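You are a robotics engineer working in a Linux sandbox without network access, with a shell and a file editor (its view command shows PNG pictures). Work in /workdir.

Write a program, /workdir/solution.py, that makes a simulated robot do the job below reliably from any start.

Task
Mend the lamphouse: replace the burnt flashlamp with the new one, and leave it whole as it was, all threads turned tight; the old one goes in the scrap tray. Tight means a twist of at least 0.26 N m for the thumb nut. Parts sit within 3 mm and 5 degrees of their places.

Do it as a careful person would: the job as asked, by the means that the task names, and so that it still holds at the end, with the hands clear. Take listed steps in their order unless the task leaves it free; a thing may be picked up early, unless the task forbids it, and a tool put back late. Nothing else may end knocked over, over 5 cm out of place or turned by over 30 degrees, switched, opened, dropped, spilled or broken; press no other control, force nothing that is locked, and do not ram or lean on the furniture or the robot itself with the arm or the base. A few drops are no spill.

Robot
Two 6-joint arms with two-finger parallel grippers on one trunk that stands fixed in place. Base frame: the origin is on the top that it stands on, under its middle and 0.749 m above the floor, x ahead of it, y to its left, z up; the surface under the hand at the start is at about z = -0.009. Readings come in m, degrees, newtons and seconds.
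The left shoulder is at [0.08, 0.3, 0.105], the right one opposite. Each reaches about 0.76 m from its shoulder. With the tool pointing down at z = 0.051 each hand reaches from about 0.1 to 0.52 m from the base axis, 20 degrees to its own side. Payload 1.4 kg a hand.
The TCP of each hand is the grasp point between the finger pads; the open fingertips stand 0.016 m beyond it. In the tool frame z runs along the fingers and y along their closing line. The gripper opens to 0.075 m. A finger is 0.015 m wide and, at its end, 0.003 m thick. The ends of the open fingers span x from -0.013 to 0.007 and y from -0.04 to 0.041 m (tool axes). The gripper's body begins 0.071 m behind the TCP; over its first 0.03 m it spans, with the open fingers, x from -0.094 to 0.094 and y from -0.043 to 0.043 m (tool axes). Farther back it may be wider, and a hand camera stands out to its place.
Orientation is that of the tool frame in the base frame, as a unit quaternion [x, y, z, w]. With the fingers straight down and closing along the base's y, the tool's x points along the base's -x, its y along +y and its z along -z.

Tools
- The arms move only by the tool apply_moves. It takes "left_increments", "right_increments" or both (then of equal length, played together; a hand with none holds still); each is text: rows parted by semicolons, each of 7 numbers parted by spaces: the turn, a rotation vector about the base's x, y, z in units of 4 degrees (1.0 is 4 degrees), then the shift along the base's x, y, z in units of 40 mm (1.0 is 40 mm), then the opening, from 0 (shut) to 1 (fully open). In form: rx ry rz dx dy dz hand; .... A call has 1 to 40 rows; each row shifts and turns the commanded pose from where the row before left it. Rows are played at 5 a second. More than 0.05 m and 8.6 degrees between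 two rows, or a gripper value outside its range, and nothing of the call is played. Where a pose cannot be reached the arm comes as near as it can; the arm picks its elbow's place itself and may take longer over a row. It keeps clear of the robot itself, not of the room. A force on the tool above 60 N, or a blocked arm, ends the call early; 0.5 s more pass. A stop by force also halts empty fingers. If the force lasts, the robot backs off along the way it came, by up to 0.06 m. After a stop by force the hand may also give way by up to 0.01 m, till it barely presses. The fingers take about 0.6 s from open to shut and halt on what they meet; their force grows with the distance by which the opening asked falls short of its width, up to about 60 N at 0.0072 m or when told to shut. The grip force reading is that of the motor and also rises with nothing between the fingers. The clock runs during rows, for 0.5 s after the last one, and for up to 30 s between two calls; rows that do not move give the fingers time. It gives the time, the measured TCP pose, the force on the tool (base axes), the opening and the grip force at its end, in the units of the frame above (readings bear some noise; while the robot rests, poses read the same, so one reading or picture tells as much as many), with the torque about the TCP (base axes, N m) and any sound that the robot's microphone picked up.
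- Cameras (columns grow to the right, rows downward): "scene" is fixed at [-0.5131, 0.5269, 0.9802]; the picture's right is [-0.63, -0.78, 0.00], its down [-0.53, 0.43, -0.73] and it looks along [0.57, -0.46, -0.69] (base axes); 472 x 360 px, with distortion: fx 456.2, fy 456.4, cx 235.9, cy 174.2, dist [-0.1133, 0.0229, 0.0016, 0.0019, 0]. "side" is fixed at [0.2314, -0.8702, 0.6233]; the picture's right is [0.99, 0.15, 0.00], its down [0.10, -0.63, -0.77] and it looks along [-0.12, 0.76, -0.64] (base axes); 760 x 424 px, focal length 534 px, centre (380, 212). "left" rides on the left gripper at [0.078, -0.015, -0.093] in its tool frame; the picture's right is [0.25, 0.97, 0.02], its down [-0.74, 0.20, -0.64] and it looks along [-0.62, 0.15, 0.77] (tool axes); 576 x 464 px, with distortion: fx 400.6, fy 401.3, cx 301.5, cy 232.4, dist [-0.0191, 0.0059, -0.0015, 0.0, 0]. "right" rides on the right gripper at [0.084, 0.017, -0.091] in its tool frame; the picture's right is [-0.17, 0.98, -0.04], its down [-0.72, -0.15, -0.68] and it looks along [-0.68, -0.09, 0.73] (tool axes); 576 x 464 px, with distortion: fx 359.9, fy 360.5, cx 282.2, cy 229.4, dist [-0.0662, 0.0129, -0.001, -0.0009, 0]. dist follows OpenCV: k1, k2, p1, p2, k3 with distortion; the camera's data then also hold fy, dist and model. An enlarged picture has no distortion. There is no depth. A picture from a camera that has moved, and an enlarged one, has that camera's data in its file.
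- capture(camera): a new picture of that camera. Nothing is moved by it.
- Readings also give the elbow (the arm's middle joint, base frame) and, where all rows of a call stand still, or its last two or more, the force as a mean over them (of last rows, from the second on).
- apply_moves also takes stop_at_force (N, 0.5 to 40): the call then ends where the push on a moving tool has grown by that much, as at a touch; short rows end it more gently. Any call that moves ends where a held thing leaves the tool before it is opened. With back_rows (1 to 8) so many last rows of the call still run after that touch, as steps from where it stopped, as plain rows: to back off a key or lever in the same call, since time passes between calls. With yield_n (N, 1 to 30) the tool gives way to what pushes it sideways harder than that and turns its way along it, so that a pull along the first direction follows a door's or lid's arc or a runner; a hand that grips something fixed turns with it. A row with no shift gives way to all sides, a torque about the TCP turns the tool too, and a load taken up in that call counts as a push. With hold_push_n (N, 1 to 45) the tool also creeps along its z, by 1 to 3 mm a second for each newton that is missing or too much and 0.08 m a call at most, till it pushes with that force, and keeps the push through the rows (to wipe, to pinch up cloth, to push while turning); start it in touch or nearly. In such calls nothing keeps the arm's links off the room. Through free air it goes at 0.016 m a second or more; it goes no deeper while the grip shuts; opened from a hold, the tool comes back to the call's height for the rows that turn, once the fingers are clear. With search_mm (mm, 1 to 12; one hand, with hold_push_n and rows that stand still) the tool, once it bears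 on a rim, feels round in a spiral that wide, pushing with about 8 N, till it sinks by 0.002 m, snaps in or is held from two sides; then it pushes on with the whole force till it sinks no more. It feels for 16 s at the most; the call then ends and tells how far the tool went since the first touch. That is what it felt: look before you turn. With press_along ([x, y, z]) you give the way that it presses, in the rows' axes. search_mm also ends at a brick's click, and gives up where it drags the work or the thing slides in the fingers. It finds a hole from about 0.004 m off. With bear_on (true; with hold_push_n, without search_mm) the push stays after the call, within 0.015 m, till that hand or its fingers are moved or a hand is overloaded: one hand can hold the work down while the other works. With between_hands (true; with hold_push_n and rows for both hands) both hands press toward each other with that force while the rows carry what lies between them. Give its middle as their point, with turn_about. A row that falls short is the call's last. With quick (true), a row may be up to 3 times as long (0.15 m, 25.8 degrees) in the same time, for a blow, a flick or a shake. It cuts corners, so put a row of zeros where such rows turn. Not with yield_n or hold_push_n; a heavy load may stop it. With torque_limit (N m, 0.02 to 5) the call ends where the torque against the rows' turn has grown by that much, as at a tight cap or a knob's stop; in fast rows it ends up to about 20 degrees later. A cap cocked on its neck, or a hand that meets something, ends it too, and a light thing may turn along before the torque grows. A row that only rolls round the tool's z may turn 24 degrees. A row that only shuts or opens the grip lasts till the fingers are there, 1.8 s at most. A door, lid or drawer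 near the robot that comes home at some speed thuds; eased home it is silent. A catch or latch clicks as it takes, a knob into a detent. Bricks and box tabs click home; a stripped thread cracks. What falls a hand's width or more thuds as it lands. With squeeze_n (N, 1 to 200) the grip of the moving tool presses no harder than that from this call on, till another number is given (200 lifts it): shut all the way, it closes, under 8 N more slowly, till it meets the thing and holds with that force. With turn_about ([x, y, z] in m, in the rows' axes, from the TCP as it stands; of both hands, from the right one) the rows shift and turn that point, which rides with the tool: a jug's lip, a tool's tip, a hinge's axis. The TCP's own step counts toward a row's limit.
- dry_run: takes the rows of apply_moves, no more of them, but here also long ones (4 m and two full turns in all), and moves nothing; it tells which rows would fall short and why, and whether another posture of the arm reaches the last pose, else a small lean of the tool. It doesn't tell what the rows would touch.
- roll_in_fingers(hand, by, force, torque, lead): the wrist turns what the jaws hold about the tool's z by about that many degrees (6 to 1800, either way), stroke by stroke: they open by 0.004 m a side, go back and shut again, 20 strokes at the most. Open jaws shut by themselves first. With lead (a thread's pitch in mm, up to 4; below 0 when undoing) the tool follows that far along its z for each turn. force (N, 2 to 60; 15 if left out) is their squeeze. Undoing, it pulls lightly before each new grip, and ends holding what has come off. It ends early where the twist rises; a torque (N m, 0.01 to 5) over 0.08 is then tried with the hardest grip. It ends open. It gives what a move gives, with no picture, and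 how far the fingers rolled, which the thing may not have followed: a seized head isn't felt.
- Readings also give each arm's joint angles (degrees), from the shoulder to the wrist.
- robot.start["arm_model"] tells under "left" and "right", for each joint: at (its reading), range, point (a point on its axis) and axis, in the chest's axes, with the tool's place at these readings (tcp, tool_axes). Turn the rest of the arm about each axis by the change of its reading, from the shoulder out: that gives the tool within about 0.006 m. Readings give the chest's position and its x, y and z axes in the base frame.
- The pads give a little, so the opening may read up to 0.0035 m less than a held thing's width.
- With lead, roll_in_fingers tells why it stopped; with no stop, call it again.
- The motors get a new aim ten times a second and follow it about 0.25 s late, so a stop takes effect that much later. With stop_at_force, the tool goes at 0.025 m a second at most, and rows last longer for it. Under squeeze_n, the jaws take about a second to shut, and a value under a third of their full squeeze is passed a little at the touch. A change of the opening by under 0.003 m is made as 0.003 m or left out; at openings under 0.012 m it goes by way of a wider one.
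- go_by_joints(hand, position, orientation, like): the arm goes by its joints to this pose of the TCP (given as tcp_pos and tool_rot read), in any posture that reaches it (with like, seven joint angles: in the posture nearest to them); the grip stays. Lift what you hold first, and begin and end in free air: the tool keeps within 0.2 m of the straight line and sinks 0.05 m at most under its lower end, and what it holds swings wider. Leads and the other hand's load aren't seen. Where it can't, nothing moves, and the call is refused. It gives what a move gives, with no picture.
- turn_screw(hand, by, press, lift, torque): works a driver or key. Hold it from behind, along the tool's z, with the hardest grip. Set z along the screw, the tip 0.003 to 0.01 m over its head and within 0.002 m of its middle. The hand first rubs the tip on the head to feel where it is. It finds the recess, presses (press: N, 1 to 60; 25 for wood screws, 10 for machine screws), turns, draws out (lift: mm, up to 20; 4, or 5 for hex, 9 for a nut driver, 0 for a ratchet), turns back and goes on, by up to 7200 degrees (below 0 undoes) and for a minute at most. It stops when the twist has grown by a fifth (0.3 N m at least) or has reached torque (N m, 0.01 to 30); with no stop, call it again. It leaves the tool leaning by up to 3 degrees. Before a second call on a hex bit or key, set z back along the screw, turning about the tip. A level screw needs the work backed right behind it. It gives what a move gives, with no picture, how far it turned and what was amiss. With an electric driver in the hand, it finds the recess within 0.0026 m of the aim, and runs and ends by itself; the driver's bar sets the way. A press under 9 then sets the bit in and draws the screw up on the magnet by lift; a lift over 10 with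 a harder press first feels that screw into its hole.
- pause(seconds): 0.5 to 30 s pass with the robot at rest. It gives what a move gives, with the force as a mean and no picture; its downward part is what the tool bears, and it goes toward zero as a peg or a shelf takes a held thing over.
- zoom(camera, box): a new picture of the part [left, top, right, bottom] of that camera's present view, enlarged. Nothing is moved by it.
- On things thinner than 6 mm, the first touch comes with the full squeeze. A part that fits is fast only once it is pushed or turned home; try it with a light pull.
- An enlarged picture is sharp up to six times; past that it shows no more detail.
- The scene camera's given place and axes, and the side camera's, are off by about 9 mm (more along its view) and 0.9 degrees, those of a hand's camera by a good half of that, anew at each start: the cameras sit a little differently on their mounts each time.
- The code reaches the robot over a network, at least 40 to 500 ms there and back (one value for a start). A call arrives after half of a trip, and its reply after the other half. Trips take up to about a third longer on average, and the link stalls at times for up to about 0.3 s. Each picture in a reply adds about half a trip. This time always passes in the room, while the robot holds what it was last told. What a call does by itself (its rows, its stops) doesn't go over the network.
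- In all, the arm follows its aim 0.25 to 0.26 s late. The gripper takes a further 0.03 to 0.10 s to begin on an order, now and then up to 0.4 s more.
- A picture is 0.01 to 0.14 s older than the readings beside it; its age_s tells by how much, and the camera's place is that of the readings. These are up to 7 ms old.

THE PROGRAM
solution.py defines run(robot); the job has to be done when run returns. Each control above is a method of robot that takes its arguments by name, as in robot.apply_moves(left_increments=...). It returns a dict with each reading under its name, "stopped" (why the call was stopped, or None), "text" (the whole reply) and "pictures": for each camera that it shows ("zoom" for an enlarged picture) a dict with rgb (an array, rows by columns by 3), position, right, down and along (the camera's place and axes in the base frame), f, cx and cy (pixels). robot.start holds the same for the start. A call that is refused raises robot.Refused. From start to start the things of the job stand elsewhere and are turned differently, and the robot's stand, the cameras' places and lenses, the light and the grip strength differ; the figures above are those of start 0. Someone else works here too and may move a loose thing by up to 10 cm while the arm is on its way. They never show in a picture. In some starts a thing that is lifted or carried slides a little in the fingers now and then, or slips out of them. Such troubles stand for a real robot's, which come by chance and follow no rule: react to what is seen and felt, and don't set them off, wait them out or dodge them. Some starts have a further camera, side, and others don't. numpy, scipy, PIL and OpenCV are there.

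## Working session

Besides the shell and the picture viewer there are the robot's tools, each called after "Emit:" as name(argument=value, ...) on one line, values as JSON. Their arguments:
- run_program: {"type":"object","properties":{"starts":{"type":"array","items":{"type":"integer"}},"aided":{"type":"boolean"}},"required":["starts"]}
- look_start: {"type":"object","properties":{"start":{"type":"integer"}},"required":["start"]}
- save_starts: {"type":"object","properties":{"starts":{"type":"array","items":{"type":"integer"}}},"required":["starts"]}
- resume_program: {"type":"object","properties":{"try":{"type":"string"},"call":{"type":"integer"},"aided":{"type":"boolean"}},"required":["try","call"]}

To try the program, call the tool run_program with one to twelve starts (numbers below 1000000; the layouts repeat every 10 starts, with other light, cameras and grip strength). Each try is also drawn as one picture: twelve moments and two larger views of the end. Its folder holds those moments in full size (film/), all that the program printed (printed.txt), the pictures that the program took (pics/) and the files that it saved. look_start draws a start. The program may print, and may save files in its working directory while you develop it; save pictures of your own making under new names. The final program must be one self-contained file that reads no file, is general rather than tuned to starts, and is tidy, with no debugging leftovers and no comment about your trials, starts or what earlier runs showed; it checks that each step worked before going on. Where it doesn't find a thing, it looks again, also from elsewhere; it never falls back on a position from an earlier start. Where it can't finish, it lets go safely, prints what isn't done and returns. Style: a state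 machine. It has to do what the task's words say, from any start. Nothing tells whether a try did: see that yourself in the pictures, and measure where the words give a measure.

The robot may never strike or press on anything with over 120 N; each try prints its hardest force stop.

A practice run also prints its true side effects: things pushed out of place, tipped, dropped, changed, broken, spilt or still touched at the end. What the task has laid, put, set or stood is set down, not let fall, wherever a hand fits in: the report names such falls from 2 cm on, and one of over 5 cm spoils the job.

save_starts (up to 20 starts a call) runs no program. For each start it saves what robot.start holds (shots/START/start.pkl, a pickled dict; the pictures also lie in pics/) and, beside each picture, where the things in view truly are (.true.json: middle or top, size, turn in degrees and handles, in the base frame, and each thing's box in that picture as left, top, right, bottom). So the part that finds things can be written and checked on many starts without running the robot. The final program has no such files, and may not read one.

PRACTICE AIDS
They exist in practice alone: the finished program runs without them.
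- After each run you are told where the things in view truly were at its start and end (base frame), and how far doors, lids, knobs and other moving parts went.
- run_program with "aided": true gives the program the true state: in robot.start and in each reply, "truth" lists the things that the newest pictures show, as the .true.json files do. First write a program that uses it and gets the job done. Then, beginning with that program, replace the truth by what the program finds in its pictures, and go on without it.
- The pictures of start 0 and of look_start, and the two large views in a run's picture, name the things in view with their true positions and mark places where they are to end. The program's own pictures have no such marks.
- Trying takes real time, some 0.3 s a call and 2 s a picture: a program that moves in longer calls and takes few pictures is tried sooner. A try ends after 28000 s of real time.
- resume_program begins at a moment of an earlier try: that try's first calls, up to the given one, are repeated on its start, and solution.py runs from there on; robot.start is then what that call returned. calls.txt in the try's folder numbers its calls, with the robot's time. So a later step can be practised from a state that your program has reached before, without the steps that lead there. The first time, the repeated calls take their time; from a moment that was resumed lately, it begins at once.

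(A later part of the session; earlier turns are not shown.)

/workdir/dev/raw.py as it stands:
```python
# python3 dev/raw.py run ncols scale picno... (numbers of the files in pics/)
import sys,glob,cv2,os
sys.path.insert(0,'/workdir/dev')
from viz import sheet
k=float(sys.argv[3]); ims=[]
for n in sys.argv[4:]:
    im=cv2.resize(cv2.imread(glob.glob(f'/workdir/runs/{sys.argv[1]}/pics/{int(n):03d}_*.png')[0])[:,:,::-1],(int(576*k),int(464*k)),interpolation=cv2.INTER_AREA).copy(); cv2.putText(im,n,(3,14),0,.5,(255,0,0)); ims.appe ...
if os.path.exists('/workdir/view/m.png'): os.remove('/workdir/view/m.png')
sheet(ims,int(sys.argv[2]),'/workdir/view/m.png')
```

```bash
cd /workdir; sed -n 1,3p runs/036_start135/calls.txt | cut -c1-200; awk '{print}' runs/036_start135/calls.txt | cut -c1-110 | sed -n 300,400p | grep -v dry_run | head -100; ls runs/036_start135/pics | grep png | sed -n 70,115p | tr '\n' ' '; sed -n 1,157p src/25_shapes.py
```

```text
1 0.8 s go_by_joints
2 0.9 s capture
3 1.7 s go_by_joints
300 407.4 s go_by_joints
301 407.4 s capture
302 407.6 s capture
304 414.8 s apply_moves
305 415.6 s go_by_joints
306 415.7 s capture
307 415.9 s capture
308 417.2 s apply_moves
310 421.4 s apply_moves
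311 422.2 s go_by_joints
312 422.2 s capture
313 423.8 s apply_moves
314 423.9 s capture
315 425.8 s apply_moves
316 425.9 s capture
317 427.2 s apply_moves
318 428.2 s apply_moves
319 429.1 s apply_moves
320 430.1 s apply_moves
321 431.7 s apply_moves
322 432.9 s apply_moves
323 434.1 s apply_moves
324 435.3 s apply_moves
325 436.5 s apply_moves
326 436.6 s capture
328 440.6 s apply_moves
329 441.6 s apply_moves
330 442.5 s apply_moves
332 444.4 s apply_moves
333 445.2 s go_by_joints
335 448.4 s apply_moves
336 449.1 s go_by_joints
337 449.2 s zoom
339 452.9 s apply_moves
340 453.7 s go_by_joints
341 453.8 s zoom
343 456.6 s apply_moves
344 457.4 s go_by_joints
345 457.5 s zoom
347 461.2 s apply_moves
348 462.0 s go_by_joints
349 462.1 s zoom
351 471.7 s apply_moves
352 472.5 s go_by_joints
354 480.1 s apply_moves
355 480.9 s go_by_joints
356 481.0 s capture
357 481.1 s zoom
359 485.3 s apply_moves
360 486.1 s go_by_joints
361 486.1 s zoom
363 491.9 s apply_moves
364 492.7 s go_by_joints
365 492.8 s zoom
367 496.2 s apply_moves
368 497.0 s go_by_joints
369 497.1 s zoom
371 500.5 s apply_moves
372 501.3 s go_by_joints
373 501.4 s zoom
375 505.7 s apply_moves
376 506.5 s go_by_joints
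377 506.6 s capture
378 506.7 s capture
380 512.0 s apply_moves
381 512.8 s go_by_joints
382 512.9 s capture
383 513.0 s capture
385 518.7 s apply_moves
386 519.5 s go_by_joints
387 520.7 s apply_moves
389 530.1 s apply_moves
390 530.9 s go_by_joints
391 530.9 s capture
392 532.4 s apply_moves
393 532.5 s capture
394 533.8 s apply_moves
395 535.2 s apply_moves
396 535.3 s capture
397 536.4 s apply_moves
398 537.4 s apply_moves
399 538.4 s apply_moves
400 539.4 s apply_moves
312_left.png 318_left.png 328_left.png 336_right.png 337_right.png 341_right.png 342_right.png 346_right.png 347_right.png 352_right.png 355_right.png 357_right.png 367_right.png 379_zoom.png 383_zoom.png 387_zoom.png 391_zoom.png 399_left.png 400_zoom.png 404_zoom.png 408_zoom.png 412_zoom.png 417_zoom.png 421_left.png 422_left.png 426_left.png 427_left.png 436_right.png 438_right.png 441_right.png 450_right.png 454_right.png 456_right.png 467_right.png 475_left.png 477_left.png 479_left.png 484_left.png 489_left.png 491_left.png 493_left.png 494_zoom.png 506_left.png 510_left.png # Measures of the lamphouse at scale 1, in metres. A part's frame lies under its middle, with x along
# its length; a lamp's frame lies on its axis.
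STUD_X = 0.085
STUD_TOP = 0.0813
LAMP_Z = 0.048
HOOD_Z = 0.034
PLATE_Z = 0.062
NUT_Z = 0.070
CRADLE_Z = 0.020
TRAY_Z = 0.011
PITCH = 0.001
THREAD = 0.0055


def pockets(solid, x, y, z, stuff):
    """Adds the two pockets that take a lamp's caps."""
    for end in (-1, 1):
        solid.box((end * x[0], end * x[2]), (-y[1], y[1]), z[:2], stuff, 0.5, foot=1)
        solid.box((end * x[1], end * x[2]), (-y[1], y[1]), z[1:], stuff, 0.5)
        for side in (-1, 1):
            solid.box((end * x[0], end * x[1]), (side * y[0], side * y[1]), z[1:], stuff, 0.5)
    return solid


def body_shape():
    body = Solid().box((-115, 115), (-44.8, 44.8), (0.5, 11.5), DARK, foot=0.3)
    body.box((-100, 100), (-26, 26), (11.5, 34), PLAIN)
    for end in (-1, 1):
        body.rod((end * 85, 0, 34), (end * 85, 0, 80.3), 3, PLAIN, 0.6, rims=(0, 0))
        body.ring((end * 85, 0, 81.3), EZ, 2, PLAIN, hole=True)
        body.rod((end * 70, 26, 20.2), (end * 70, 41.4, 20.2), 4.25, GOLD, rims=(0, 1))
        body.line((-40, end * 6.1, 34), (40, end * 6.1, 34), EZ, EZ, PLAIN, 0.5)
        body.line((end * 39.7, -26, 34), (end * 39.7, 26, 34), EZ, EZ, PLAIN, 0.5)
    return pockets(body, (45.25, 60.95, 63.9), (6.65, 9.3), (34, 42.5, 49), GOLD)


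def cradle_shape():
    cradle = Solid().box((-70, 70), (-23.9, 23.9), (0.5, 4.8), BLUE, foot=0.3)
    return pockets(cradle, (46.1, 62.1, 66), (7.05, 10.9), (4.8, 14, 20), BLUE)


def lamp_shape():
    lamp = Solid().rod((-42, 0, 0), (42, 0, 0), 5, PLAIN, 0.6, rims=(0, 0))
    for end in (-1, 1):
        lamp.rod((end * 42.9, 0, 0), (end * 58.9, 0, 0), 5.9, PLAIN, bevel=1).ring((end * 60, 0, 0), end * EX, 5, PLAIN)
    return lamp


def hood_shape():
    hood = Solid().box((-71, 71), (-16.85, 16.85), (0, 27.8), GOLD, foot=0.3)
    for side in (-1, 1):
        hood.line((-65, side * 10.7, 0), (65, side * 10.7, 0), -EZ, -EZ, PLAIN)
        hood.line((side * 65, -10.7, 0), (side * 65, 10.7, 0), -EZ, -EZ, PLAIN)
    return hood


def plate_shape():
    plate = Solid().box((-100, 100), (-21.9, 21.9), (0.3, 8), ORANGE, foot=0.7)
    for y in (-13.5, -4.5, 4.5, 13.5):
        plate.box((-45, 45), (y - 1.35, y + 1.35), (8, 18), ORANGE, 0.4)
    for x in (-85, 85):
        plate.ring((x, 0, 8), EZ, 3.9, PLAIN, hole=True)
    return plate


def nut_shape():
    nut = Solid().rod((0, 0, 5.9), (0, 0, 16), 13.7, DARK).rod((0, 0, 0), (0, 0, 5.9), 7, DARK, 0.3, rims=(1, 0))
    return nut.ring((0, 0, 16.3), EZ, 3.1, DARK, hole=True).ring((0, 0, 0.2), -EZ, 3.2, DARK, 2, hole=True)


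def tray_shape():
    tray = Solid().box((-87, 87), (-47.5, 47.5), (0, 3), RED, 0)
    for side in (-1, 1):
        tray.box((side * 83, side * 87), (-47.5, 47.5), (0, 27), RED, 0)
        tray.box((-87, 87), (side * 43.5, side * 47.5), (0, 27), RED, 0)
        for z, face, weight in ((27, EZ, 0.6), (1, -EZ, 0.2)):
            tray.line((-78, side * 47.5, z), (78, side * 47.5, z), face, side * EY, RED, weight)
            tray.line((side * 87, -39, z), (side * 87, 39, z), face, side * EX, RED, weight)
    return tray


# The leaflet is an A3 sheet on a stand. LEAFLET_INK tells how dark its print is, in squares of 15 mm.
LEAFLET_LEAN = 28 * DEG
LEAFLET_INK = """
    ..11212..1222121221.........
    .222322112221222221.........
    .2...1231.....3....214...12.
    .1...122...1..2...1122...11.
    ............................
    .........1.....131....542...
    .142....1221...2454...24651.
    .465431134321.23323..23333..
    ...2563...2331..23331.23423.
    .........................2..
    11....1...........111....1..
    23...481.........122312222..
    11...11..52.................
    ..1......57752....111111111.
    ..2.....24667753.1767777767.
    .14433.167655663.1776666677.
    .34333...147754441766777677.
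    ..13432.....2575..233333333.
    .....1...........1..........
    ............................
"""


def on_leaflet(across, up):
    return np.stack(np.broadcast_arrays(across, up * np.sin(LEAFLET_LEAN) - 96.5, up * np.cos(LEAFLET_LEAN) + 1), -1)


def leaflet_shape():
    face = np.array([0, -np.cos(LEAFLET_LEAN), np.sin(LEAFLET_LEAN)])
    leaflet = Solid().hull([corner for x in (-210, 210)
                            for corner in (on_leaflet(x, 0), on_leaflet(x, 297), (x, 96.5, 0))], PLAIN)
    for left, right, low, high in ((-210, 210, 0, 297), (-201, 201, 7, 267), (-101.5, 52, 7, 138), (58, 195.5, 38, 92)):
        corners = on_leaflet(np.array([left, right, right, left]), np.array([low, low, high, high]))
        for k in range(4):
            leaflet.line(corners[k - 1], corners[k], face, face, PLAIN, 0.3)
    return leaflet


def stand_shape():
    """The robot's own mast and the feet of its arms, in the base frame."""
    stand = Solid().rod((0, 0, -10), (0, 0, 50), 55, HAND, 0).rod((0, 0, 50), (0, 0, 115), 50, HAND, 0)
    stand.hull([(x + back, y, z) for x in (-24, 32) for y in (-28, 28) for back, z in ((0, 90), (-170, 600))], HAND)
    for y in (-300, 300):
        stand.box((22, 98), (y - 102, y + 102), (-10, 26), HAND, 0).rod((60, y, 26), (60, y, 140), 42, HAND, 0)
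    return stand


def finger_shape(gap):
    """Both fingers and the rail above them, in the tool's frame."""
    sections = [(16, 7.4, -2.5, -0.83, 1.65, 0), (14, 7.7, -5.8, -0.83, 2.08, 0),
                (-11, 8.5, -27.3, -0.2, 6.32, 0.44), (-51.2, 9.6, -64.3, 2.92, 22.94, 1.43)]
    fingers, half = Solid(), gap / 2 / MM
    for side in (-1, 1):
        end, tip, waist, root = [[(front, side * (half + inner), z), (front - bevel, side * (half + outer), z),
                                  (back, side * (half + outer), z), (back, side * (half + inner), z)]
                                 for z, front, back, inner, outer, bevel in sections]
        fingers.taper(end, tip, HAND, end=1).taper(tip, waist, HAND).taper(waist, root, HAND, 0.5)
        fingers.box((-105, 10.6), (side * half, side * (half + 24)), (-61, -51), HAND, 0)
    return fingers.box((-95, 9), (-45, 45), (-80, -55), HAND, 0)


def hand_balls(gap, camera_y):
    """Rows of centre and radius of balls that cover a hand, in the tool's frame."""
    half = gap / 2 / MM
    finger = [(3, 1, 17, 3.2), (-7, 1, 15, 3.2), (3, 1, 6, 5), (-10, 1, 6, 5), (3, 3, -8, 6), (-10, 3, -8, 6),
              (-22, 3, -8, 6), (0, 7, -28, 10), (-20, 7, -28, 10), (-38, 7, -28, 10),
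              (-2, 12, -56, 17), (-32, 12, -56, 17), (-62, 12, -56, 17), (-93, 12, -58, 17)]
    balls = [(x, side * (half + y), z, radius) for side in (-1, 1) for x, y, z, radius in finger]
    balls += [(x, y, -80, 28) for x in (-75, -42, -10) for y in (-22, 22)]
    balls += [(-44, 0, -120, 40), (-44, 0, -160, 40), (35, camera_y / MM / 2, -115, 20), (88, camera_y / MM, -102, 24)]
    return np.array(balls) * MM
```

```bash
cd /workdir; python3 dev/raw.py 036_start135 4 0.55 357 367 379 383 387 391 399 400 404 408 412 417
```

```text
(no output)
```

View /workdir/view/m.png

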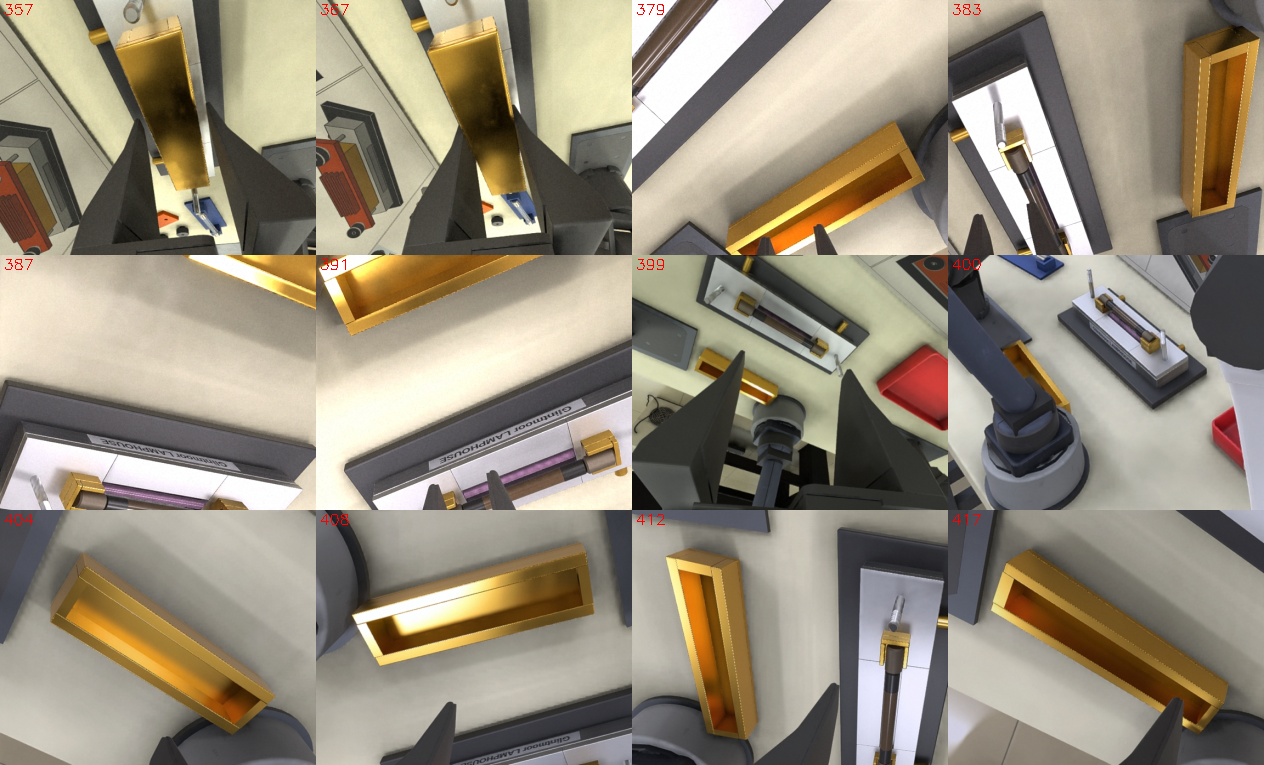

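```bash
cd /workdir; cat src/70_eyes.py; cat src/55_view.py
```

```text
# ----------------------------------------------------------------------------- finding and watching things

OVERVIEW = np.array([42, -15, 76, 85, 90, 0]) * DEG
SPARSE = np.s_[35:-25:8, 35:-35:8]
ANYWHERE = spread((60, 60, 0.2), (0.1, 0.1, 10))
PROPPED = spread((60, 60, 8), (8, 6, 10))


def surroundings(points):
    return np.vstack([points + 0.012 * way for way in (EX, -EX, EY, -EY, -2 * EZ)])


class Eyes:
    """Finds things, and keeps what is believed of them true to the pictures."""

    def __init__(self, room):
        self.room, self.belief = room, room.belief
        self.bare = np.zeros(CHART.shape[:2], bool)
        self.vantages = {arm: [] for arm in room.arms}
        self.acquainted = []

    def match(self, picture, camera, things, within=0.05):
        return self.belief.match(picture, camera, things, self.room.screens(things), within)

    def fit(self, picture, camera, thing, least=0.55):
        """Fits a thing's pile, allowing for more and more movement. Gives the accepted match, or None."""
        lowest, before, best = thing.lowest(), (self.belief.x, self.belief.P), None
        for slip, toll in ((0.1, 0), (3, 0.15), (10, 0.3)):
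            if lowest is self.room.tray:
                self.belief.loosen(lowest.size, [0.004 * slip, 0.004 * slip, 0])
            if lowest.parent is self.belief:
                lowest.doubt((slip, slip, 0), (0, 0, 0.6 * slip))
            else:
                lowest.doubt((2 * slip, 0.1, slip), (0.3, 2 * slip, 0.2))
            match = self.match(picture, camera, self.room.pile(thing))
            self.belief.x, self.belief.P = before
            if match.good(least) and (best is None or match.beats(best, toll)):
                best = match
            if match.good(0.75) and match.surprise < 4:
                break
        if best:
            best.accept()
        return best

    def look(self, arm, thing=None, around=None):
        """Looks from where the hand is at its load and at a thing. Tells whether that was seen."""
        picture, match = arm.camera.shoot(around), None
        for each in [each for each in (arm.held, thing) if each]:
            match = self.fit(picture, arm.camera, each)
        return bool(match) and match.share(thing or arm.held) > 0.45

    def glance(self, arm):
        """Looks at all that stands in view, and notes where the table is bare."""
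        view = View(self.room, arm.camera)
        for thing in (self.room.body, self.room.cradle, self.room.tray, self.room.leaflet):
            if thing.parent:
                match = self.match(view.picture, arm.camera, self.room.pile(thing))
                if match.good(0.65) and match.merit() > 4:
                    match.accept()
        self.bare |= view.bare()

    def measure_fingers(self, arm):
        """Learns from the fingers' outlines how the camera sits on the hand."""
        for gap in (0, OPEN):
            arm.grip(gap)
            match = self.match(arm.camera.shoot(), arm.camera, [arm])
            if match.good(0.5):
                match.accept()

    def overview(self):
        """Raises both hands above everything, and takes pictures from there and from the room."""
        for arm in self.room.arms:
            if self.room.leaflet.parent:
                self.room.go(arm, OVERVIEW)
            else:
                risen = np.concatenate([arm.q[:1], OVERVIEW[1:]])
                arm.follow(np.vstack([self.room.stretch(arm, arm.q, risen), self.room.stretch(arm, risen, OVERVIEW)]))
        return [View(self.room, owner.camera) for owner in (*self.room.arms, self.room)]

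    def take_vantage(self, arm, points, weights=1.0):
        """Takes a hand to a new place from where its camera sees these points well."""
        self.room.make_way(arm)
        postures = self.room.roaming(arm)
        postures = postures[arm.read_pose(postures)[:, 2, 3] > 0.135]
        camera = arm.camera.pose(q=postures)
        local = apply(inv(camera), points)
        pixels = arm.camera.lens.project(local)
        seen = arm.camera.lens.shows(pixels, 25) & (local[..., 2] > 0.05)
        seen[seen] = ~self.room.blind_spots(arm)[tuple(pixels[seen].astype(int).T[::-1])]
        worth = seen * weights * (0.3 + ramp(norm(local), 0.6, 0.2))
        worth /= worth.sum(1).max() + 1e-9
        cost = 0.5 * norm((postures - arm.q) * JOINT_EFFORT)
        for earlier in self.vantages[arm][-3:]:
            cost += 0.6 * ramp(norm(offset(earlier, camera) * (1, 1, 1, 0.1, 0.1, 0.1)), 0.16, 0)
        some = np.argsort(cost - worth.sum(1))[:200]
        some = some[self.room.clearance(arm, postures[some]).min(0) > (0.02 if self.vantages[arm] else 0.03)][:30]
        if not len(some):
            raise Trouble(f"the {arm.name} has no place to look from")
        for k in some:
            screens = [(thing.solid, inv(camera[k]) @ thing.placed()) for thing in self.room.known([arm.held])]
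            worth[k] *= first_hit(screens, unit(local[k]))[0] > norm(local[k]) - 0.04
        best = some[np.argmin(cost[some] - worth[some].sum(1))]
        self.room.go(arm, postures[best])
        self.vantages[arm].append(camera[best])

    def inspect(self, arm, thing):
        """Looks at a thing from near by, and from a second place if need be."""
        for _ in range(2):
            self.take_vantage(arm, thing.rim(0.04))
            if self.look(arm, thing):
                self.glance(arm)
                return True
        return False

    def acquaint(self, arm):
        """Learns an arm's errors by looking at the lamphouse from several sides."""
        if arm not in self.acquainted:
            for _ in range(3):
                if not self.inspect(arm, self.room.body):
                    self.find(self.room.body)
            self.acquainted.append(arm)

    def suppose(self, thing, place, rest):
        yaw, thing.tilt = rest
        thing.put(self.belief, place @ spin(EZ, yaw), ANYWHERE)

    def try_rests(self, view, thing, place):
        """A match for each way in which a thing can lie at a place on the table."""
        for rest in thing.rests:
            self.suppose(thing, place, rest)
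            yield self.match(view.picture, view.camera, self.room.pile(thing), within=0.018)

    def spot(self, views, thing, wrong=()):
        """Puts a thing where the pictures show it best. Gives the view that does, or None."""
        found = []
        for score, place, view in [(*guess, view) for view in views for guess in view.guesses(thing)]:
            self.suppose(thing, place, thing.rests[0])
            if all(norm((place - T)[:2, 3]) > 0.03 for T in wrong) and self.room.likely(thing):
                found += [(score + match.share(), place, rest, match, view)
                          for rest, match in zip(thing.rests, self.try_rests(view, thing, place)) if match.good(0.35)]
        if not found:
            thing.parent = None
            return None
        _, place, rest, match, view = max(found, key=lambda each: each[0])
        self.suppose(thing, place, rest)
        match.accept()
        return view

    def close_view(self, arm, part):
        self.take_vantage(arm, part.rim(0.04))
        return View(self.room, arm.camera, surroundings(part.rim()))

    def lying(self, arm, part, place):
        """Makes out from several sides which way up a part lies on the table. Tells whether it is seen to."""
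        merits, shares = 0, []
        for _ in range(3):
            matches = list(self.try_rests(self.close_view(arm, part), part, place))
            merits = merits + np.array([match.merit() for match in matches])
            shares.append([match.share() for match in matches])
            best = merits.argmax()
            self.suppose(part, place, part.rests[best])
            if matches[best].good(0.35):
                matches[best].accept()
        return np.median(shares, 0)[best] > 0.55

    def propped(self, arm, part, place):
        """Makes out how a part lies with one end up on something. Tells whether several views agree on it."""
        view, found, part.tilt = self.close_view(arm, part), [], 0
        for T in place @ spin(EY, np.arange(-24, 25, 8) * DEG):
            part.put(self.belief, raised(T, -apply(T, part.solid.corners)[:, 2].min()), PROPPED)
            found.append((self.match(view.picture, arm.camera, [part], within=0.025), part.base))
        match, part.base = max(found, key=lambda each: each[0].merit())
        if match.good(0.55):
            match.accept()
        return match.good(0.55) and self.inspect(arm, part) and self.inspect(arm, part)

    def study(self, arm, thing):
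        """Makes out how a thing lies where it is supposed. Tells whether it is seen there."""
        if thing is self.room.body or not isinstance(thing, Part) or thing.parent is not self.belief:
            return self.inspect(arm, thing)
        place = flat(apply(thing.pose(), thing.middle()) * (1, 1, 0) + thing.lift(), bearing(thing.pose()[:, 0]))
        lying = self.lying(arm, thing, place)
        if thing in self.room.nuts or self.room.elbow_room(thing) > (-0.001 if lying else 0.02):
            return lying
        return self.propped(arm, thing, place)

    def nearest_arm(self, point):
        return min(self.room.arms, key=lambda arm: norm(point - arm.base) + (0.2 if arm.held else 0))

    def find(self, thing):
        """Seeks a thing on the table, most of all around where it was, till a close look confirms it."""
        places = apply(self.belief.pose(), CHART[SPARSE].reshape(-1, 3))
        if thing.parent is None:
            unseen = (1.1 - self.bare[SPARSE].ravel()) * np.exp(-((places[:, 0] - 0.2) / 0.12) ** 2)
            unseen *= np.min([other.distance(places) for other in self.room.known()], 0) > 0.02
        else:
            unseen = 0.02 + np.exp(-(norm((places - thing.pose()[:3, 3])[:, :2]) / 0.12) ** 2)
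            thing.heading = bearing(thing.pose()[:, 0])
        wrong = []
        for attempt in range(8):
            thing.parent = None
            if attempt == 2:
                views = self.overview()
            else:
                arm = self.nearest_arm(places[np.argmax((cdist(places, places) < 0.15) @ unseen)])
                self.take_vantage(arm, places, unseen)
                views = [View(self.room, arm.camera), View(self.room, self.room.camera, places[unseen > unseen.mean()])]
                unseen *= 1 - 0.8 * views[0].chart(0.01)[1][SPARSE].ravel()
            if self.spot(views, thing, wrong):
                if self.study(self.nearest_arm(thing.pose()[:3, 3]), thing):
                    return
                wrong.append(thing.base)
        thing.parent = None
        raise Trouble(f"the {thing.name} is nowhere to be seen")

    def survey(self):
        """Finds the leaflet, the lamphouse, the tray and the cradle."""
        room = self.room
        if not room.body.parent:
            for arm in room.arms:
                self.measure_fingers(arm)
            views = self.overview()
            for thing in (room.leaflet, room.body, room.tray, room.cradle):
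                thing.parent = None
                first = self.spot(views, thing)
                for view in [view for view in views if first and view is not first]:
                    match = self.match(view.picture, view.camera, room.pile(thing))
                    if match.good(0.6) and match.merit() > 4:
                        match.accept()
            for view in views:
                self.bare |= view.bare()
        for thing in (room.body, room.tray, room.cradle):
            if not (thing.parent and self.inspect(self.nearest_arm(thing.pose()[:3, 3]), thing)):
                self.find(thing)


# ----------------------------------------------------------------------------- seeking things in a picture

CELL = 0.004
CHART = np.stack(np.meshgrid(np.arange(-0.1, 0.55, CELL), np.arange(-0.65, 0.65, CELL), 0, indexing="ij"), -1)[:, :, 0]


def peaks(score, least, size, count=3):
    """The indices of the highest summits."""
    at = np.argwhere((score == ndimage.maximum_filter(score, size)) & (score > least))
    return at[np.argsort(-score[tuple(at.T)])[:count]]


class View:
    """A picture, read as a chart of the table."""

    def __init__(self, room, camera, points=None):
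        self.room, self.camera, self.picture = room, camera, camera.shoot(points)

    def chart(self, height, skip=()):
        """The colours at this height over the table, and where nothing known but skip hides them."""
        T = self.camera.pose()
        points = apply(self.room.belief.pose(), CHART + height * EZ)
        local = apply(inv(T), points)
        pixels = self.picture.project(local)
        shown = self.picture.shows(pixels) & (local[..., 2] > 0.03)
        rays, distance = unit(local[shown]), norm(local[shown])
        screens = [(thing.solid, inv(T) @ thing.placed()) for thing in self.room.screens(skip)]
        clear = first_hit(screens, rays)[0] > distance + 0.03
        for arm in [arm for arm in self.room.arms if arm is not self.camera.arm]:
            for centre in apply(inv(T), np.vstack([arm.limb(arm.q, link, 8) for link in (1, 2)])):
                along = np.clip(rays @ centre, 0, distance)
                clear &= centre @ centre - along * (2 * rays @ centre - along) > 0.045 ** 2
        shown[shown] = clear
        return self.picture.colours(pixels), shown

    def bare(self):
        """Where the chart shows the bare table."""
        rgb, shown = self.chart(0)
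        shown &= self.room.outside(CHART, self.room.things) < 0
        if shown.sum() < 500:
            return np.zeros_like(shown)
        tone = np.log((rgb + 5) / (np.percentile(rgb[shown], 60, axis=0) + 5))
        rough = ndimage.morphological_gradient(tone.mean(-1), 3)
        return shown & (np.ptp(tone, axis=-1) < 0.2) & (np.abs(tone.mean(-1) + 0.15) < 0.5) & (rough < 0.3)

    def guesses(self, thing):
        """Scores and poses on the table where the picture shows something like the thing's mark."""
        if thing.mark is None:
            return self.leaflet_guesses()
        stuff, length, width, height = thing.mark
        rgb, shown = self.chart(height * MM, self.room.pile(thing))
        like = looks_like(rgb, stuff) * shown
        if stuff in (PLAIN, DARK):
            around = cv2.medianBlur(np.clip(rgb, 0, 255).astype(np.uint8), 15).astype(float)
            like *= ramp(norm(rgb - around) / (norm(around) + 10), 0.06, 0.2 if stuff == PLAIN else 0.5)
        yaws = thing.heading + np.arange(-90, 90, 6) * DEG
        patch = np.moveaxis(np.mgrid[-30:31, -30:31, 0:1], 0, -1)[:, :, 0] * CELL / MM
        score = []
        for yaw in yaws:
            beyond = (np.abs(patch @ rot(EZ * yaw))[..., :2] - np.array([length, width]) * thing.scale() / 2).max(-1)
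            inside, ring = ramp(beyond, 2, -2), (beyond > 7) & (beyond < 18)
            score.append((cv2.filter2D(like, -1, 1.4 * inside - ring) - cv2.filter2D(0.4 * shown, -1, inside))
                         / inside.sum())
        best = np.max(score, 0)
        return [(best[i, j], flat(CHART[i, j] + thing.lift(), yaws[np.array(score)[:, i, j].argmax()]))
                for i, j in peaks(best, 0.12, 9)]

    def leaflet_guesses(self):
        """Scores and poses on the table where the picture shows something like the leaflet's print."""
        back = inv(self.camera.pose()) @ self.room.belief.pose()
        square = 0.015 * self.picture.focal[0] / norm(apply(back, (0.35, 0, 0.1)))
        grey = self.picture.rgb.min(2) + 10
        ink = 1 - grey / cv2.morphologyEx(grey, cv2.MORPH_CLOSE, np.ones((int(4.5 * square),) * 2))
        if self.camera.arm:
            ink[self.room.blind_spots(self.camera.arm)] = 0.1
        ink = cv2.GaussianBlur(ink, (0, 0), 0.35 * square)
        printed = np.float32([[int(digit) for digit in row] for row in LEAFLET_INK.replace(".", "0").split()])
        printed = cv2.resize(printed, None, fx=2, fy=2)
        across, yaws, ranges = np.arange(-700, 700, 7.5), np.arange(-134, -45, 4) * DEG, np.arange(0.2, 0.52, 0.012)
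        strip = on_leaflet(across, np.arange(296, 0, -7.5)[:, None]) * MM
        score = np.zeros((len(yaws), len(ranges), len(across) - printed.shape[1] + 1))
        for i, j in np.ndindex(score.shape[:2]):
            T = back @ spin(EZ, yaws[i]) @ pose(EY * ranges[j])
            if inv(T)[1, 3] < 0:
                pixels = self.picture.project(apply(T, strip)).astype(np.float32)
                seen = cv2.remap(ink, pixels, None, cv2.INTER_LINEAR, borderValue=0.1)
                score[i, j] = cv2.matchTemplate(seen, printed, cv2.TM_CCOEFF_NORMED)[0]
        return [(score[i, j, k], spin(EZ, yaws[i]) @ pose(((across[k] + 206) * MM, ranges[j], 0)))
                for i, j, k in peaks(score, 0.35, 5)]
```

```bash
cd /workdir; cat src/40_belief.py; cat dev/hooks.py; cat dev/build.py
```

```text
# ----------------------------------------------------------------------------- what the robot believes

class Belief:
    """One Kalman filter over the errors of arms and cameras, the parts' scale and the things' poses."""

    def __init__(self):
        self.x, self.P = np.zeros(0), np.zeros((0, 0))
        self.random = np.random.default_rng(0)
        self.table_slot = self.add([0.008])

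    def add(self, sigma):
        slot = slice(len(self.x), len(self.x) + len(sigma))
        self.x, self.P = np.pad(self.x, (0, len(sigma))), np.pad(self.P, (0, len(sigma)))
        self.loosen(slot, sigma)
        return slot

    def loosen(self, slot, sigma, keep=1.0):
        """Keeps that share of what is known of a slot, and adds doubt."""
        self.x, self.P = self.x.copy(), self.P.copy()
        self.x[slot] *= keep
        self.P[slot] *= keep
        self.P[:, slot] *= keep
        self.P[slot, slot] += np.diag(np.square(sigma))

    def value(self, slot, x=None):
        return (self.x if x is None else x)[..., slot]

    def pose(self, x=None):
        """The frame of the table's top."""
        return pose(EZ * (self.value(self.table_slot, x) - 0.007))

    def match(self, picture, camera, things, screens, within):
        """Fits the things' edges to those within that distance. Nothing is believed until the Match is accepted."""
        def seen(x, which):
            back = inv(camera.pose(x))
            return np.array([back @ thing.placed(x) for thing in which])

        def outlines(x):
            placed = list(zip([thing.solid for thing in things + screens], seen(x, things + screens)))
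            return [Outline(picture, solid, T, placed) for solid, T in placed[:len(things)]]

        root = np.linalg.cholesky(self.P + 1e-14 * np.eye(len(self.x)))
        z, reach = np.zeros(len(self.x)), None
        while True:
            x = self.x + root @ z
            lines = outlines(x)
            shown = [k for k, line in enumerate(lines) if line.count]
            if sum(line.count for line in lines) < 12:
                return Match(self, things, lines)
            changes = np.moveaxis(seen(x + 1e-3 * root.T, things) - seen(x, things)[:, None], 1, -1)[:, :3] / 1e-3
            slopes = np.vstack([lines[k].slopes(changes[k]) for k in shown])
            blur = np.mean([lines[k].blur for k in shown])
            widest = np.clip(within * picture.focal[0] / np.median(norm(lines[shown[0]].points)), 8, 80)
            reach = reach / 2.2 if reach else np.clip(2.5 * np.percentile(norm(slopes), 85), 6 * blur, widest)
            for k in shown:
                lines[k].search(max(reach, 3 * blur))
            place, strength, weight = [np.concatenate([getattr(lines[k], name) for k in shown])
                                       for name in ("place", "strength", "weight")]
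            ways = np.linalg.eigh(slopes.T @ slopes)[1][:, -6 * len(shown):]
            slopes = slopes @ ways
            starts = self.random.normal(size=(int(2 * reach) if reach > 4 * blur else 0, ways.shape[1]))
            starts *= np.minimum(1.2, 0.4 * reach / np.sqrt(np.square(starts @ slopes.T).mean(1)))[:, None]
            step, trust = align(slopes, place, strength, weight, -z @ ways,
                                np.vstack([np.zeros(ways.shape[1]), starts]),
                                np.geomspace(max(reach / 4, blur), max(reach / 25, blur), 14))
            z = z + ways @ step
            if reach < 3 * blur:
                break
        x = self.x + root @ z
        known = ways @ ((slopes.T * (0.5 * trust / blur ** 2)) @ slopes) @ ways.T
        return Match(self, things, outlines(x), x, root @ np.linalg.solve(np.eye(len(z)) + known, root.T), norm(z))


class Match:
    """A fit to one picture: the belief it leads to, and which of the expected edges were found."""

    def __init__(self, belief, things, lines, x=None, P=None, surprise=0.0):
        self.belief, self.lines, self.x, self.P, self.surprise = belief, lines, x, P, surprise
        self.tally = {thing: np.zeros((2, 2)) for thing in things}
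        for thing, line in zip(things, lines):
            if line.count and x is not None:
                groups = np.stack([line.lengthwise, ~line.lengthwise], 1)
                self.tally[thing] = np.array([line.weight * line.support(), line.weight]) @ groups

    def count(self, *things):
        """The edges found and expected, each lengthwise and crosswise."""
        return sum(self.tally[thing] for thing in things or self.tally)

    def share(self, *things):
        found, expected = self.count(*things)
        return ((found + 3 * found.sum() / (expected.sum() + 0.5)) / (expected + 3)).min()

    def merit(self):
        found, expected = self.count().sum(1)
        return 2 * found - expected

    def beats(self, other, share):
        """Whether it finds clearly more edges than another fit does."""
        return self.merit() > other.merit() + 2 + share * min(self.count()[1].sum(), 30)

    def good(self, least):
        return self.share() >= least and self.surprise < 7

    def accept(self):
        self.belief.x, self.belief.P = self.x, (self.P + self.P.T) / 2


class Thing:
    """A solid whose pose is known against a parent: the table, another thing or a hand.

    Without a parent it has yet to be found. size is the slot of its scale. Its mark is the patch
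    of colour by which it is sought: stuff, length, width and height over the table in mm. It is
    sought within a quarter turn of its heading. On the table it lies in one of its rests: turned
    by a yaw, and tipped about its own x by a tilt."""

    def __init__(self, belief, name, solid, size, mark=None):
        self.belief, self.name, self.solid, self.size, self.mark = belief, name, solid, size, mark
        self.parent, self.base, self.heading = None, np.eye(4), -TURN / 4
        self.rests, self.tilt = [(0, 0)], 0
        self.slot = belief.add(spread(1, 1))

    def put(self, parent, base, sigma):
        """Against another thing, base is given at scale 1."""
        self.parent, self.base = parent, base
        self.belief.loosen(self.slot, sigma, keep=0)

    def doubt(self, shift, turn):
        self.belief.loosen(self.slot, spread(shift, turn))

    def scales(self, x=None):
        return np.ones(3) + self.belief.value(self.size, x)

    def scale(self):
        return self.scales().mean()

    def spot(self, base, x=None):
        """The pose in the room of a place on this thing."""
        return self.pose(x) @ pose(self.scales(x) * base[..., :3, 3], base[..., :3, :3])

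    def pose(self, x=None):
        origin = self.parent.spot(self.base, x) if isinstance(self.parent, Thing) else self.parent.pose(x) @ self.base
        return origin @ nudge(self.belief.value(self.slot, x)) @ self.tipped(self.tilt * (self.parent is self.belief))

    def middle(self):
        return np.mean(self.solid.bounds(), 0) * self.scale()

    def tipped(self, tilt):
        """Its pose on the table at this tilt, against the pose in which it would stand there."""
        if not tilt:
            return np.eye(4)
        T = spin(EX, tilt) @ pose(-self.middle())
        return raised(T, -apply(T, self.solid.corners * self.scale())[:, 2].min())

    def placed(self, x=None):
        """The map from the solid's own measures into the room."""
        return self.pose(x) @ pose(R=self.scales(x)[..., None] * np.eye(3))

    def rim(self, step=0.015):
        return apply(self.placed(), self.solid.frame(step))

    def distance(self, points):
        return self.solid.distance(apply(np.linalg.inv(self.placed()), points)) * self.scale()

    def lift(self):
        """How far over the table its frame is when it lies there."""
        return max(-self.solid.bounds()[0][2], 0) * EZ

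    def lowest(self):
        """The thing at the bottom of the pile that this one is in."""
        return self.parent.lowest() if isinstance(self.parent, Thing) else self


class Part(Thing):
    """A thing that the hands take, by its width and with the fingertips at the height tips.

    It belongs at seat on the lamphouse, and is guided for the last way down, which is entry.
    sway tells how much it tends to shift and tip between the fingers. Its heaves are the ways to
    tip it back: the hand's yaw against it, the hand's lean as it grips, and how far it can turn."""

    def __init__(self, *described, seat, entry, width, tips, squeeze, sway=1.0, round_about=False):
        super().__init__(*described)
        self.seat, self.entry, self.width, self.tips, self.squeeze = pose(seat), entry, width, tips, squeeze
        self.turns = spin(EZ, np.linspace(0, TURN, 18 if round_about else 2, endpoint=False))
        self.sway, self.haunts, self.heaves = sway, [], []

    def opening(self):
        return self.width * self.scale() + 0.015


class Camera:
    """A camera on an arm or in the room, whose given place is a little off."""

    def __init__(self, robot, belief, name, arm=None):
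        self.robot, self.belief, self.name, self.arm = robot, belief, name, arm
        self.lens = Picture(robot.capture(camera=name)["pictures"][name])
        self.mount = inv(arm.read_pose(arm.q)) @ self.lens.given if arm else self.lens.given
        self.slot = belief.add(spread((4, 4, 6), 0.3) if arm else spread((7, 7, 12), 0.9))

    def pose(self, x=None, q=None):
        bracket = self.arm.pose(x, q) @ inv(Arm.TO_FINGERS) if self.arm else np.eye(4)
        return bracket @ self.mount @ nudge(self.belief.value(self.slot, x))

    def shoot(self, points=None):
        """A new picture, enlarged around these points of the room if there are any."""
        if points is None:
            data = self.robot.capture(camera=self.name)["pictures"][self.name]
        else:
            size = self.lens.size
            pixels = np.clip(self.lens.project(apply(inv(self.pose()), points)), 0, size)
            half = size / 2 * np.clip(((np.ptp(pixels, axis=0) + 30) / size).max(), 1 / 6, 0.9)
            middle = np.clip((pixels.min(0) + pixels.max(0)) / 2, half, size - half)
            box = [int(v) for v in (*(middle - half), *(middle + half))]
            data = self.robot.zoom(camera=self.name, box=box)["pictures"]["zoom"]
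        picture = Picture(data, self.lens.gain)
        if self.arm:
            self.arm.note(picture.given @ inv(self.mount))
        return picture


# ---- dev hooks
import pickle as _pk, time as _tm, os as _os, zlib as _zl, base64 as _b64, traceback as _tb, functools as _ft
np.set_printoptions(precision=1,suppress=True,linewidth=200)
LOG=[]; DBG=open(_os.environ.get('DBG','dbg.txt'),'w'); NCALL=[0]; T0=_tm.time(); SIM=[0]; DEPTH=[0]; JOB=[None]; BLOB=None; STOP=None; OVERLAY=[None]
def dbg(*a):
    print(f'[{NCALL[0]} {SIM[0]:.0f}s]'+' '*DEPTH[0],*a,file=DBG,flush=True)
def _slim(r):
    r=dict(r); r.pop('text',None)
    if r.get('pictures'): r['pictures']={c:{k:v for k,v in d.items() if k!='rgb'} for c,d in r['pictures'].items()}
    return r
class Rec:
    def __init__(s,robot):
        s.r=robot; s.start=robot.start; s.Refused=robot.Refused; s.last=dict(robot.start); LOG.append(('start',{},_slim(robot.start)))
    def __getattr__(s,name):
        if name.startswith('__'): raise AttributeError(name)
        def f(**kw):
            try: r=getattr(s.r,name)(**kw)
            except s.Refused as e:
                NCALL[0]+=1; dbg('REFUSED',name,e); LOG.append((name,kw,{'refused':str(e)})); raise
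            NCALL[0]+=1; LOG.append((name,kw,_slim(r))); s.last.update(r); SIM[0]=r.get('time_s',SIM[0])
            odd={k:v for k,v in r.items() if not k.startswith(('left_','right_','chest','truth','text','pictures','time_s','taken')) and v and 'joints allow' not in k}
            if odd and not (name=='dry_run' and not any('short' in k for k in odd)): dbg('!',name,str(odd)[:230])
            return r
        return f
def dump(): _pk.dump(LOG,open('log.pkl','wb')); dbg('real s',int(_tm.time()-T0),'cpu',int(_tm.process_time()))
def truth(robot,name): return [t for t in robot.last.get('truth',[]) if t['name']==name]
def _name(a):
    if isinstance(a,Arm): return a.side[0].upper()
    if isinstance(a,Thing): return a.name.replace(' ','_')
    if isinstance(a,Belief): return 'table'
    if isinstance(a,(bool,np.bool_)): return str(a)
    if isinstance(a,(float,int,np.floating)): return '%.4g'%a
    return ''
def _trace(cls,*names,after=None):
    for n in names:
        raw=cls.__dict__[n]; fn=raw.__func__ if isinstance(raw,staticmethod) else raw
        def w(*a,_fn=fn,_n=n,**k):
            if not after: dbg(_n,*[x for x in map(_name,a) if x])
            DEPTH[0]+=1
            try: r=_fn(*a,**k)
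            except Trouble as e:
                if not getattr(e,'told',0): dbg('TROUBLE',e); e.told=1
                raise
            finally: DEPTH[0]-=1
            if after: dbg(_n,*[x for x in map(_name,a) if x],'->',_name(r),after(r,*a,**k))
            return r
        setattr(cls,n,staticmethod(w) if isinstance(raw,staticmethod) else w)
_mm=lambda d:np.round(d/spread(1,1),1)
_match=Belief.match
def _m(self,picture,camera,things,screens,within):
    m=_match(self,picture,camera,things,screens,within)
    tag=' '.join(f'{t.name.split()[-1][-5:]}={m.share(t):.2f}/{m.count(t)[1].sum():.0f}' for t in things if m.count(t)[1].sum()>0)
    d=np.zeros(6) if m.x is None else offset(inv(things[0].pose())@camera.pose()@pose((0,0,.13)),inv(things[0].pose(m.x))@camera.pose(m.x)@pose((0,0,.13)))/spread(1,1)
    dbg(f'~fit {camera.name} {m.share():.2f} z={m.surprise:.1f} d={np.linalg.norm(d[:3]):.1f}mm/{np.linalg.norm(d[3:]):.1f} |',tag)
    if OVERLAY[0]: OVERLAY[0](picture,m,tag)
    elif m.x is not None and not _os.environ.get('DBG'):
        d=picture.__dict__.setdefault('fits',{}); key=things[0].name
        if key not in d or m.merit()>d[key][0]+3:
            d[key]=(m.merit(),[(o.pixels,o.support()) for o in m.lines if o.count],tag); im=np.clip(picture.rgb,0,255).astype(np.uint8)
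            for _,ls,_ in d.values():
                for px,su in ls:
                    for p,v in zip(px,su): cv2.circle(im,tuple(int(round(x*8)) for x in p),6,(0,255,0) if v>0.2 else (255,0,255),-1,cv2.LINE_AA,3)
            cv2.putText(im,f'{NCALL[0]} '+' '.join(v[2] for v in d.values()),(3,12),0,0.38,(255,255,0),1)
            cv2.imwrite(f'o{NCALL[0]:04d}{camera.name[0]}.jpg',im[:,:,::-1],[cv2.IMWRITE_JPEG_QUALITY,85])
    return m
Belief.match=_m
_trace(Eyes,'overview','inspect','acquaint','find','survey','take_vantage')
_trace(Eyes,'spot',after=lambda r,s,v,t,*a:(t.pose()[:3,3]/MM,round(bearing(t.pose()[:,0])/DEG)) if r else '')
_trace(Room,'go','rest')
_trace(Hands,'approach','refind','straddle','pick','lay','insert','release','back_off','place','bring','set_aside')
_trace(Hands,'clasp',after=lambda r,s,a,p:'gap %.1f of %.1f'%(a.gap/MM,p.width*p.scale()/MM))
_trace(Hands,'adopt',after=lambda r,s,a,p,t,h:f'hold {_mm(offset(spin(EX,np.pi),a.hold()))} q {a.q/DEG}')
_trace(Hands,'draw_up',after=lambda r,s,a,*x,**k:'push %.1f'%a.push())
_trace(Hands,'touch_down',after=lambda r,a,t:f'push {a.push():.1f} off {_mm(offset(t,a.pose()))}')
_trace(Hands,'wriggle',after=lambda r,a,*x,**k:f'z {a.pose()[2,3]/MM:.1f}')
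_trace(Arm,'settle',after=lambda r,a,t,**k:_mm(offset(t,a.pose())))
_trace(Spanner,'undo','run_down','draw_to','regrip','loosen')
_trace(Spanner,'let_go',after=lambda r,s:'')
def _body(rb):
    return ['TRUE %s %s tilt %s'%(np.round(np.array(t['centre'][:2])/MM),t['yaw'],t['tilt']) for t in truth(rb,'lamphouse body')]
_trace(Spanner,'check_stand',after=lambda r,s:'swing %.1f %s'%(s.swing()/DEG,_body(s.arm.robot)))
_trace(Hands,'drag',after=lambda r,a,t:f'off {_mm(offset(t,a.pose()))} lead {(a.aim-a.q-a.sag)/DEG}')
_trace(Job,'set_straight',after=lambda r,j,*a:f'off {_mm(offset(j.home,j.room.body.pose()))} {_body(j.robot)}')
_trace(Hands,'shove','seek','tip_back','let_sink','abandon')
def _tr(t,rb):
    ts=truth(rb,TRUE.get(t.name,t.name)); c=apply(t.pose(),t.middle())
    b=min(ts,key=lambda u:norm(u['centre']-c)) if ts else None
    return f"tilt {t.tilt/DEG:.0f} at {np.round(c/MM)}"+(f" TRUE tilt {b['tilt']} d {np.round((c-b['centre'])/MM)}" if b else '')
_trace(Eyes,'study',after=lambda r,s,a,t:_tr(t,a.robot))
_trace(Eyes,'propped',after=lambda r,s,a,t,p:'pitch %.0f roll %.0f'%tuple(np.arcsin(t.pose()[2,:2])/DEG))
_trace(Spanner,'alone','braced',after=lambda r,s,*a:f'{s.arm.side} {s.low/DEG:.0f}..{s.high/DEG:.0f}')
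_trace(Spanner,'turn',after=lambda r,s,*a,**k:f'{r} angle {s.angle/DEG:.0f} h {s.height()/MM:.2f} tw {s.twist():.2f} ({s.torques()[0]:.2f} {s.torques()[1]:.2f}) gap {s.arm.gap/MM:.1f} off {_mm(offset(s.tool(s.angle),s.arm.pose()))[:5]} F {np.array(s.arm.robot.last[s.arm.side+"_force"]).round().astype(int)}')
class _P(_pk.Pickler):
    def persistent_id(s,o):
        if isinstance(o,Rec): return 'robot'
        if isinstance(o,np.ndarray) and o.ndim==3 and o.dtype==np.float32 and o.size>1e5: return 'nothing'
        if isinstance(o,type) and globals().get(o.__name__) is o and o.__module__==Belief.__module__: return o.__name__
def save_state(obj,name):
    with open(name,'wb') as f: _P(f).dump(obj)
def load_state(robot,raw):
    import io
    class U(_pk.Unpickler):
        def persistent_load(s,k): return robot if k=='robot' else None if k=='nothing' else globals()[k]
    return U(io.BytesIO(raw)).load()
TRUE={'lamphouse':'lamphouse body','first thumb nut':'thumb nut','second thumb nut':'thumb nut'}
def compare(job):
    out=[]
    for t in job.room.known([job.room.stand]):
        c=apply(t.placed(),np.mean(t.solid.bounds(),0)); ts=truth(job.robot,TRUE.get(t.name,t.name))
        if ts:
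            b=min(ts,key=lambda u:norm(u['centre']-c)); out.append('%s %s'%(t.name.split()[-1][-5:],np.round((c-b['centre'])/MM).astype(int))+(' tilt%d'%b['tilt'] if b['tilt'] and 'flash' not in t.name else ''))
    if out: dbg('ERR',' '.join(out))
class _Stop(BaseException): pass
_step=Job.step
def _s(self):
    if STOP is not None and self.state>=STOP: raise _Stop
    DEPTH[0]=0; compare(self); dbg('=====',self.state,self.STATES[self.state][0],'failures',self.failures,'scale %.3f'%self.room.body.scale())
    if not _os.environ.get('DBG'): save_state(self,f'state{NCALL[0]}.pkl')
    return _step(self)
Job.step=_s
def run(robot):
    robot=Rec(robot)
    try:
        JOB[0]=load_state(robot,_zl.decompress(_b64.b64decode(BLOB))) if BLOB else Job(robot)
        JOB[0].run()
    except _Stop: pass
    except Exception: dbg(_tb.format_exc()); print(_tb.format_exc()[-150:])
    finally:
        print('sim',SIM[0],'calls',NCALL[0],'real',int(_tm.time()-T0),'cpu',int(_tm.process_time()))
        if not _os.environ.get('DBG'): dump()
import sys,glob,zlib,base64,re,os,shutil
s=''.join(open(f).read() for f in sorted(glob.glob('/workdir/src/*.py')))
for f in sys.argv[1:]:
    if f.endswith('.pkl'): s+='\nBLOB=%r\nNCALL[0]=%s\n'%(base64.b64encode(zlib.compress(open(f,'rb').read())),re.search(r'state(\d+)',f).group(1))
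    elif '=' in f: s+='\n'+f+'\n'
    else: s+='\n'+open(f).read()
open('/workdir/solution.py','w').write(s.rstrip()+'\n'); compile(s,'solution.py','exec')
n=max(int(d[:3]) for d in os.listdir('/workdir/runs'))+1
os.makedirs('/workdir/builds',exist_ok=True); shutil.copy('/workdir/solution.py',f'/workdir/builds/{n:03d}.py'); print('built for run',n)
```

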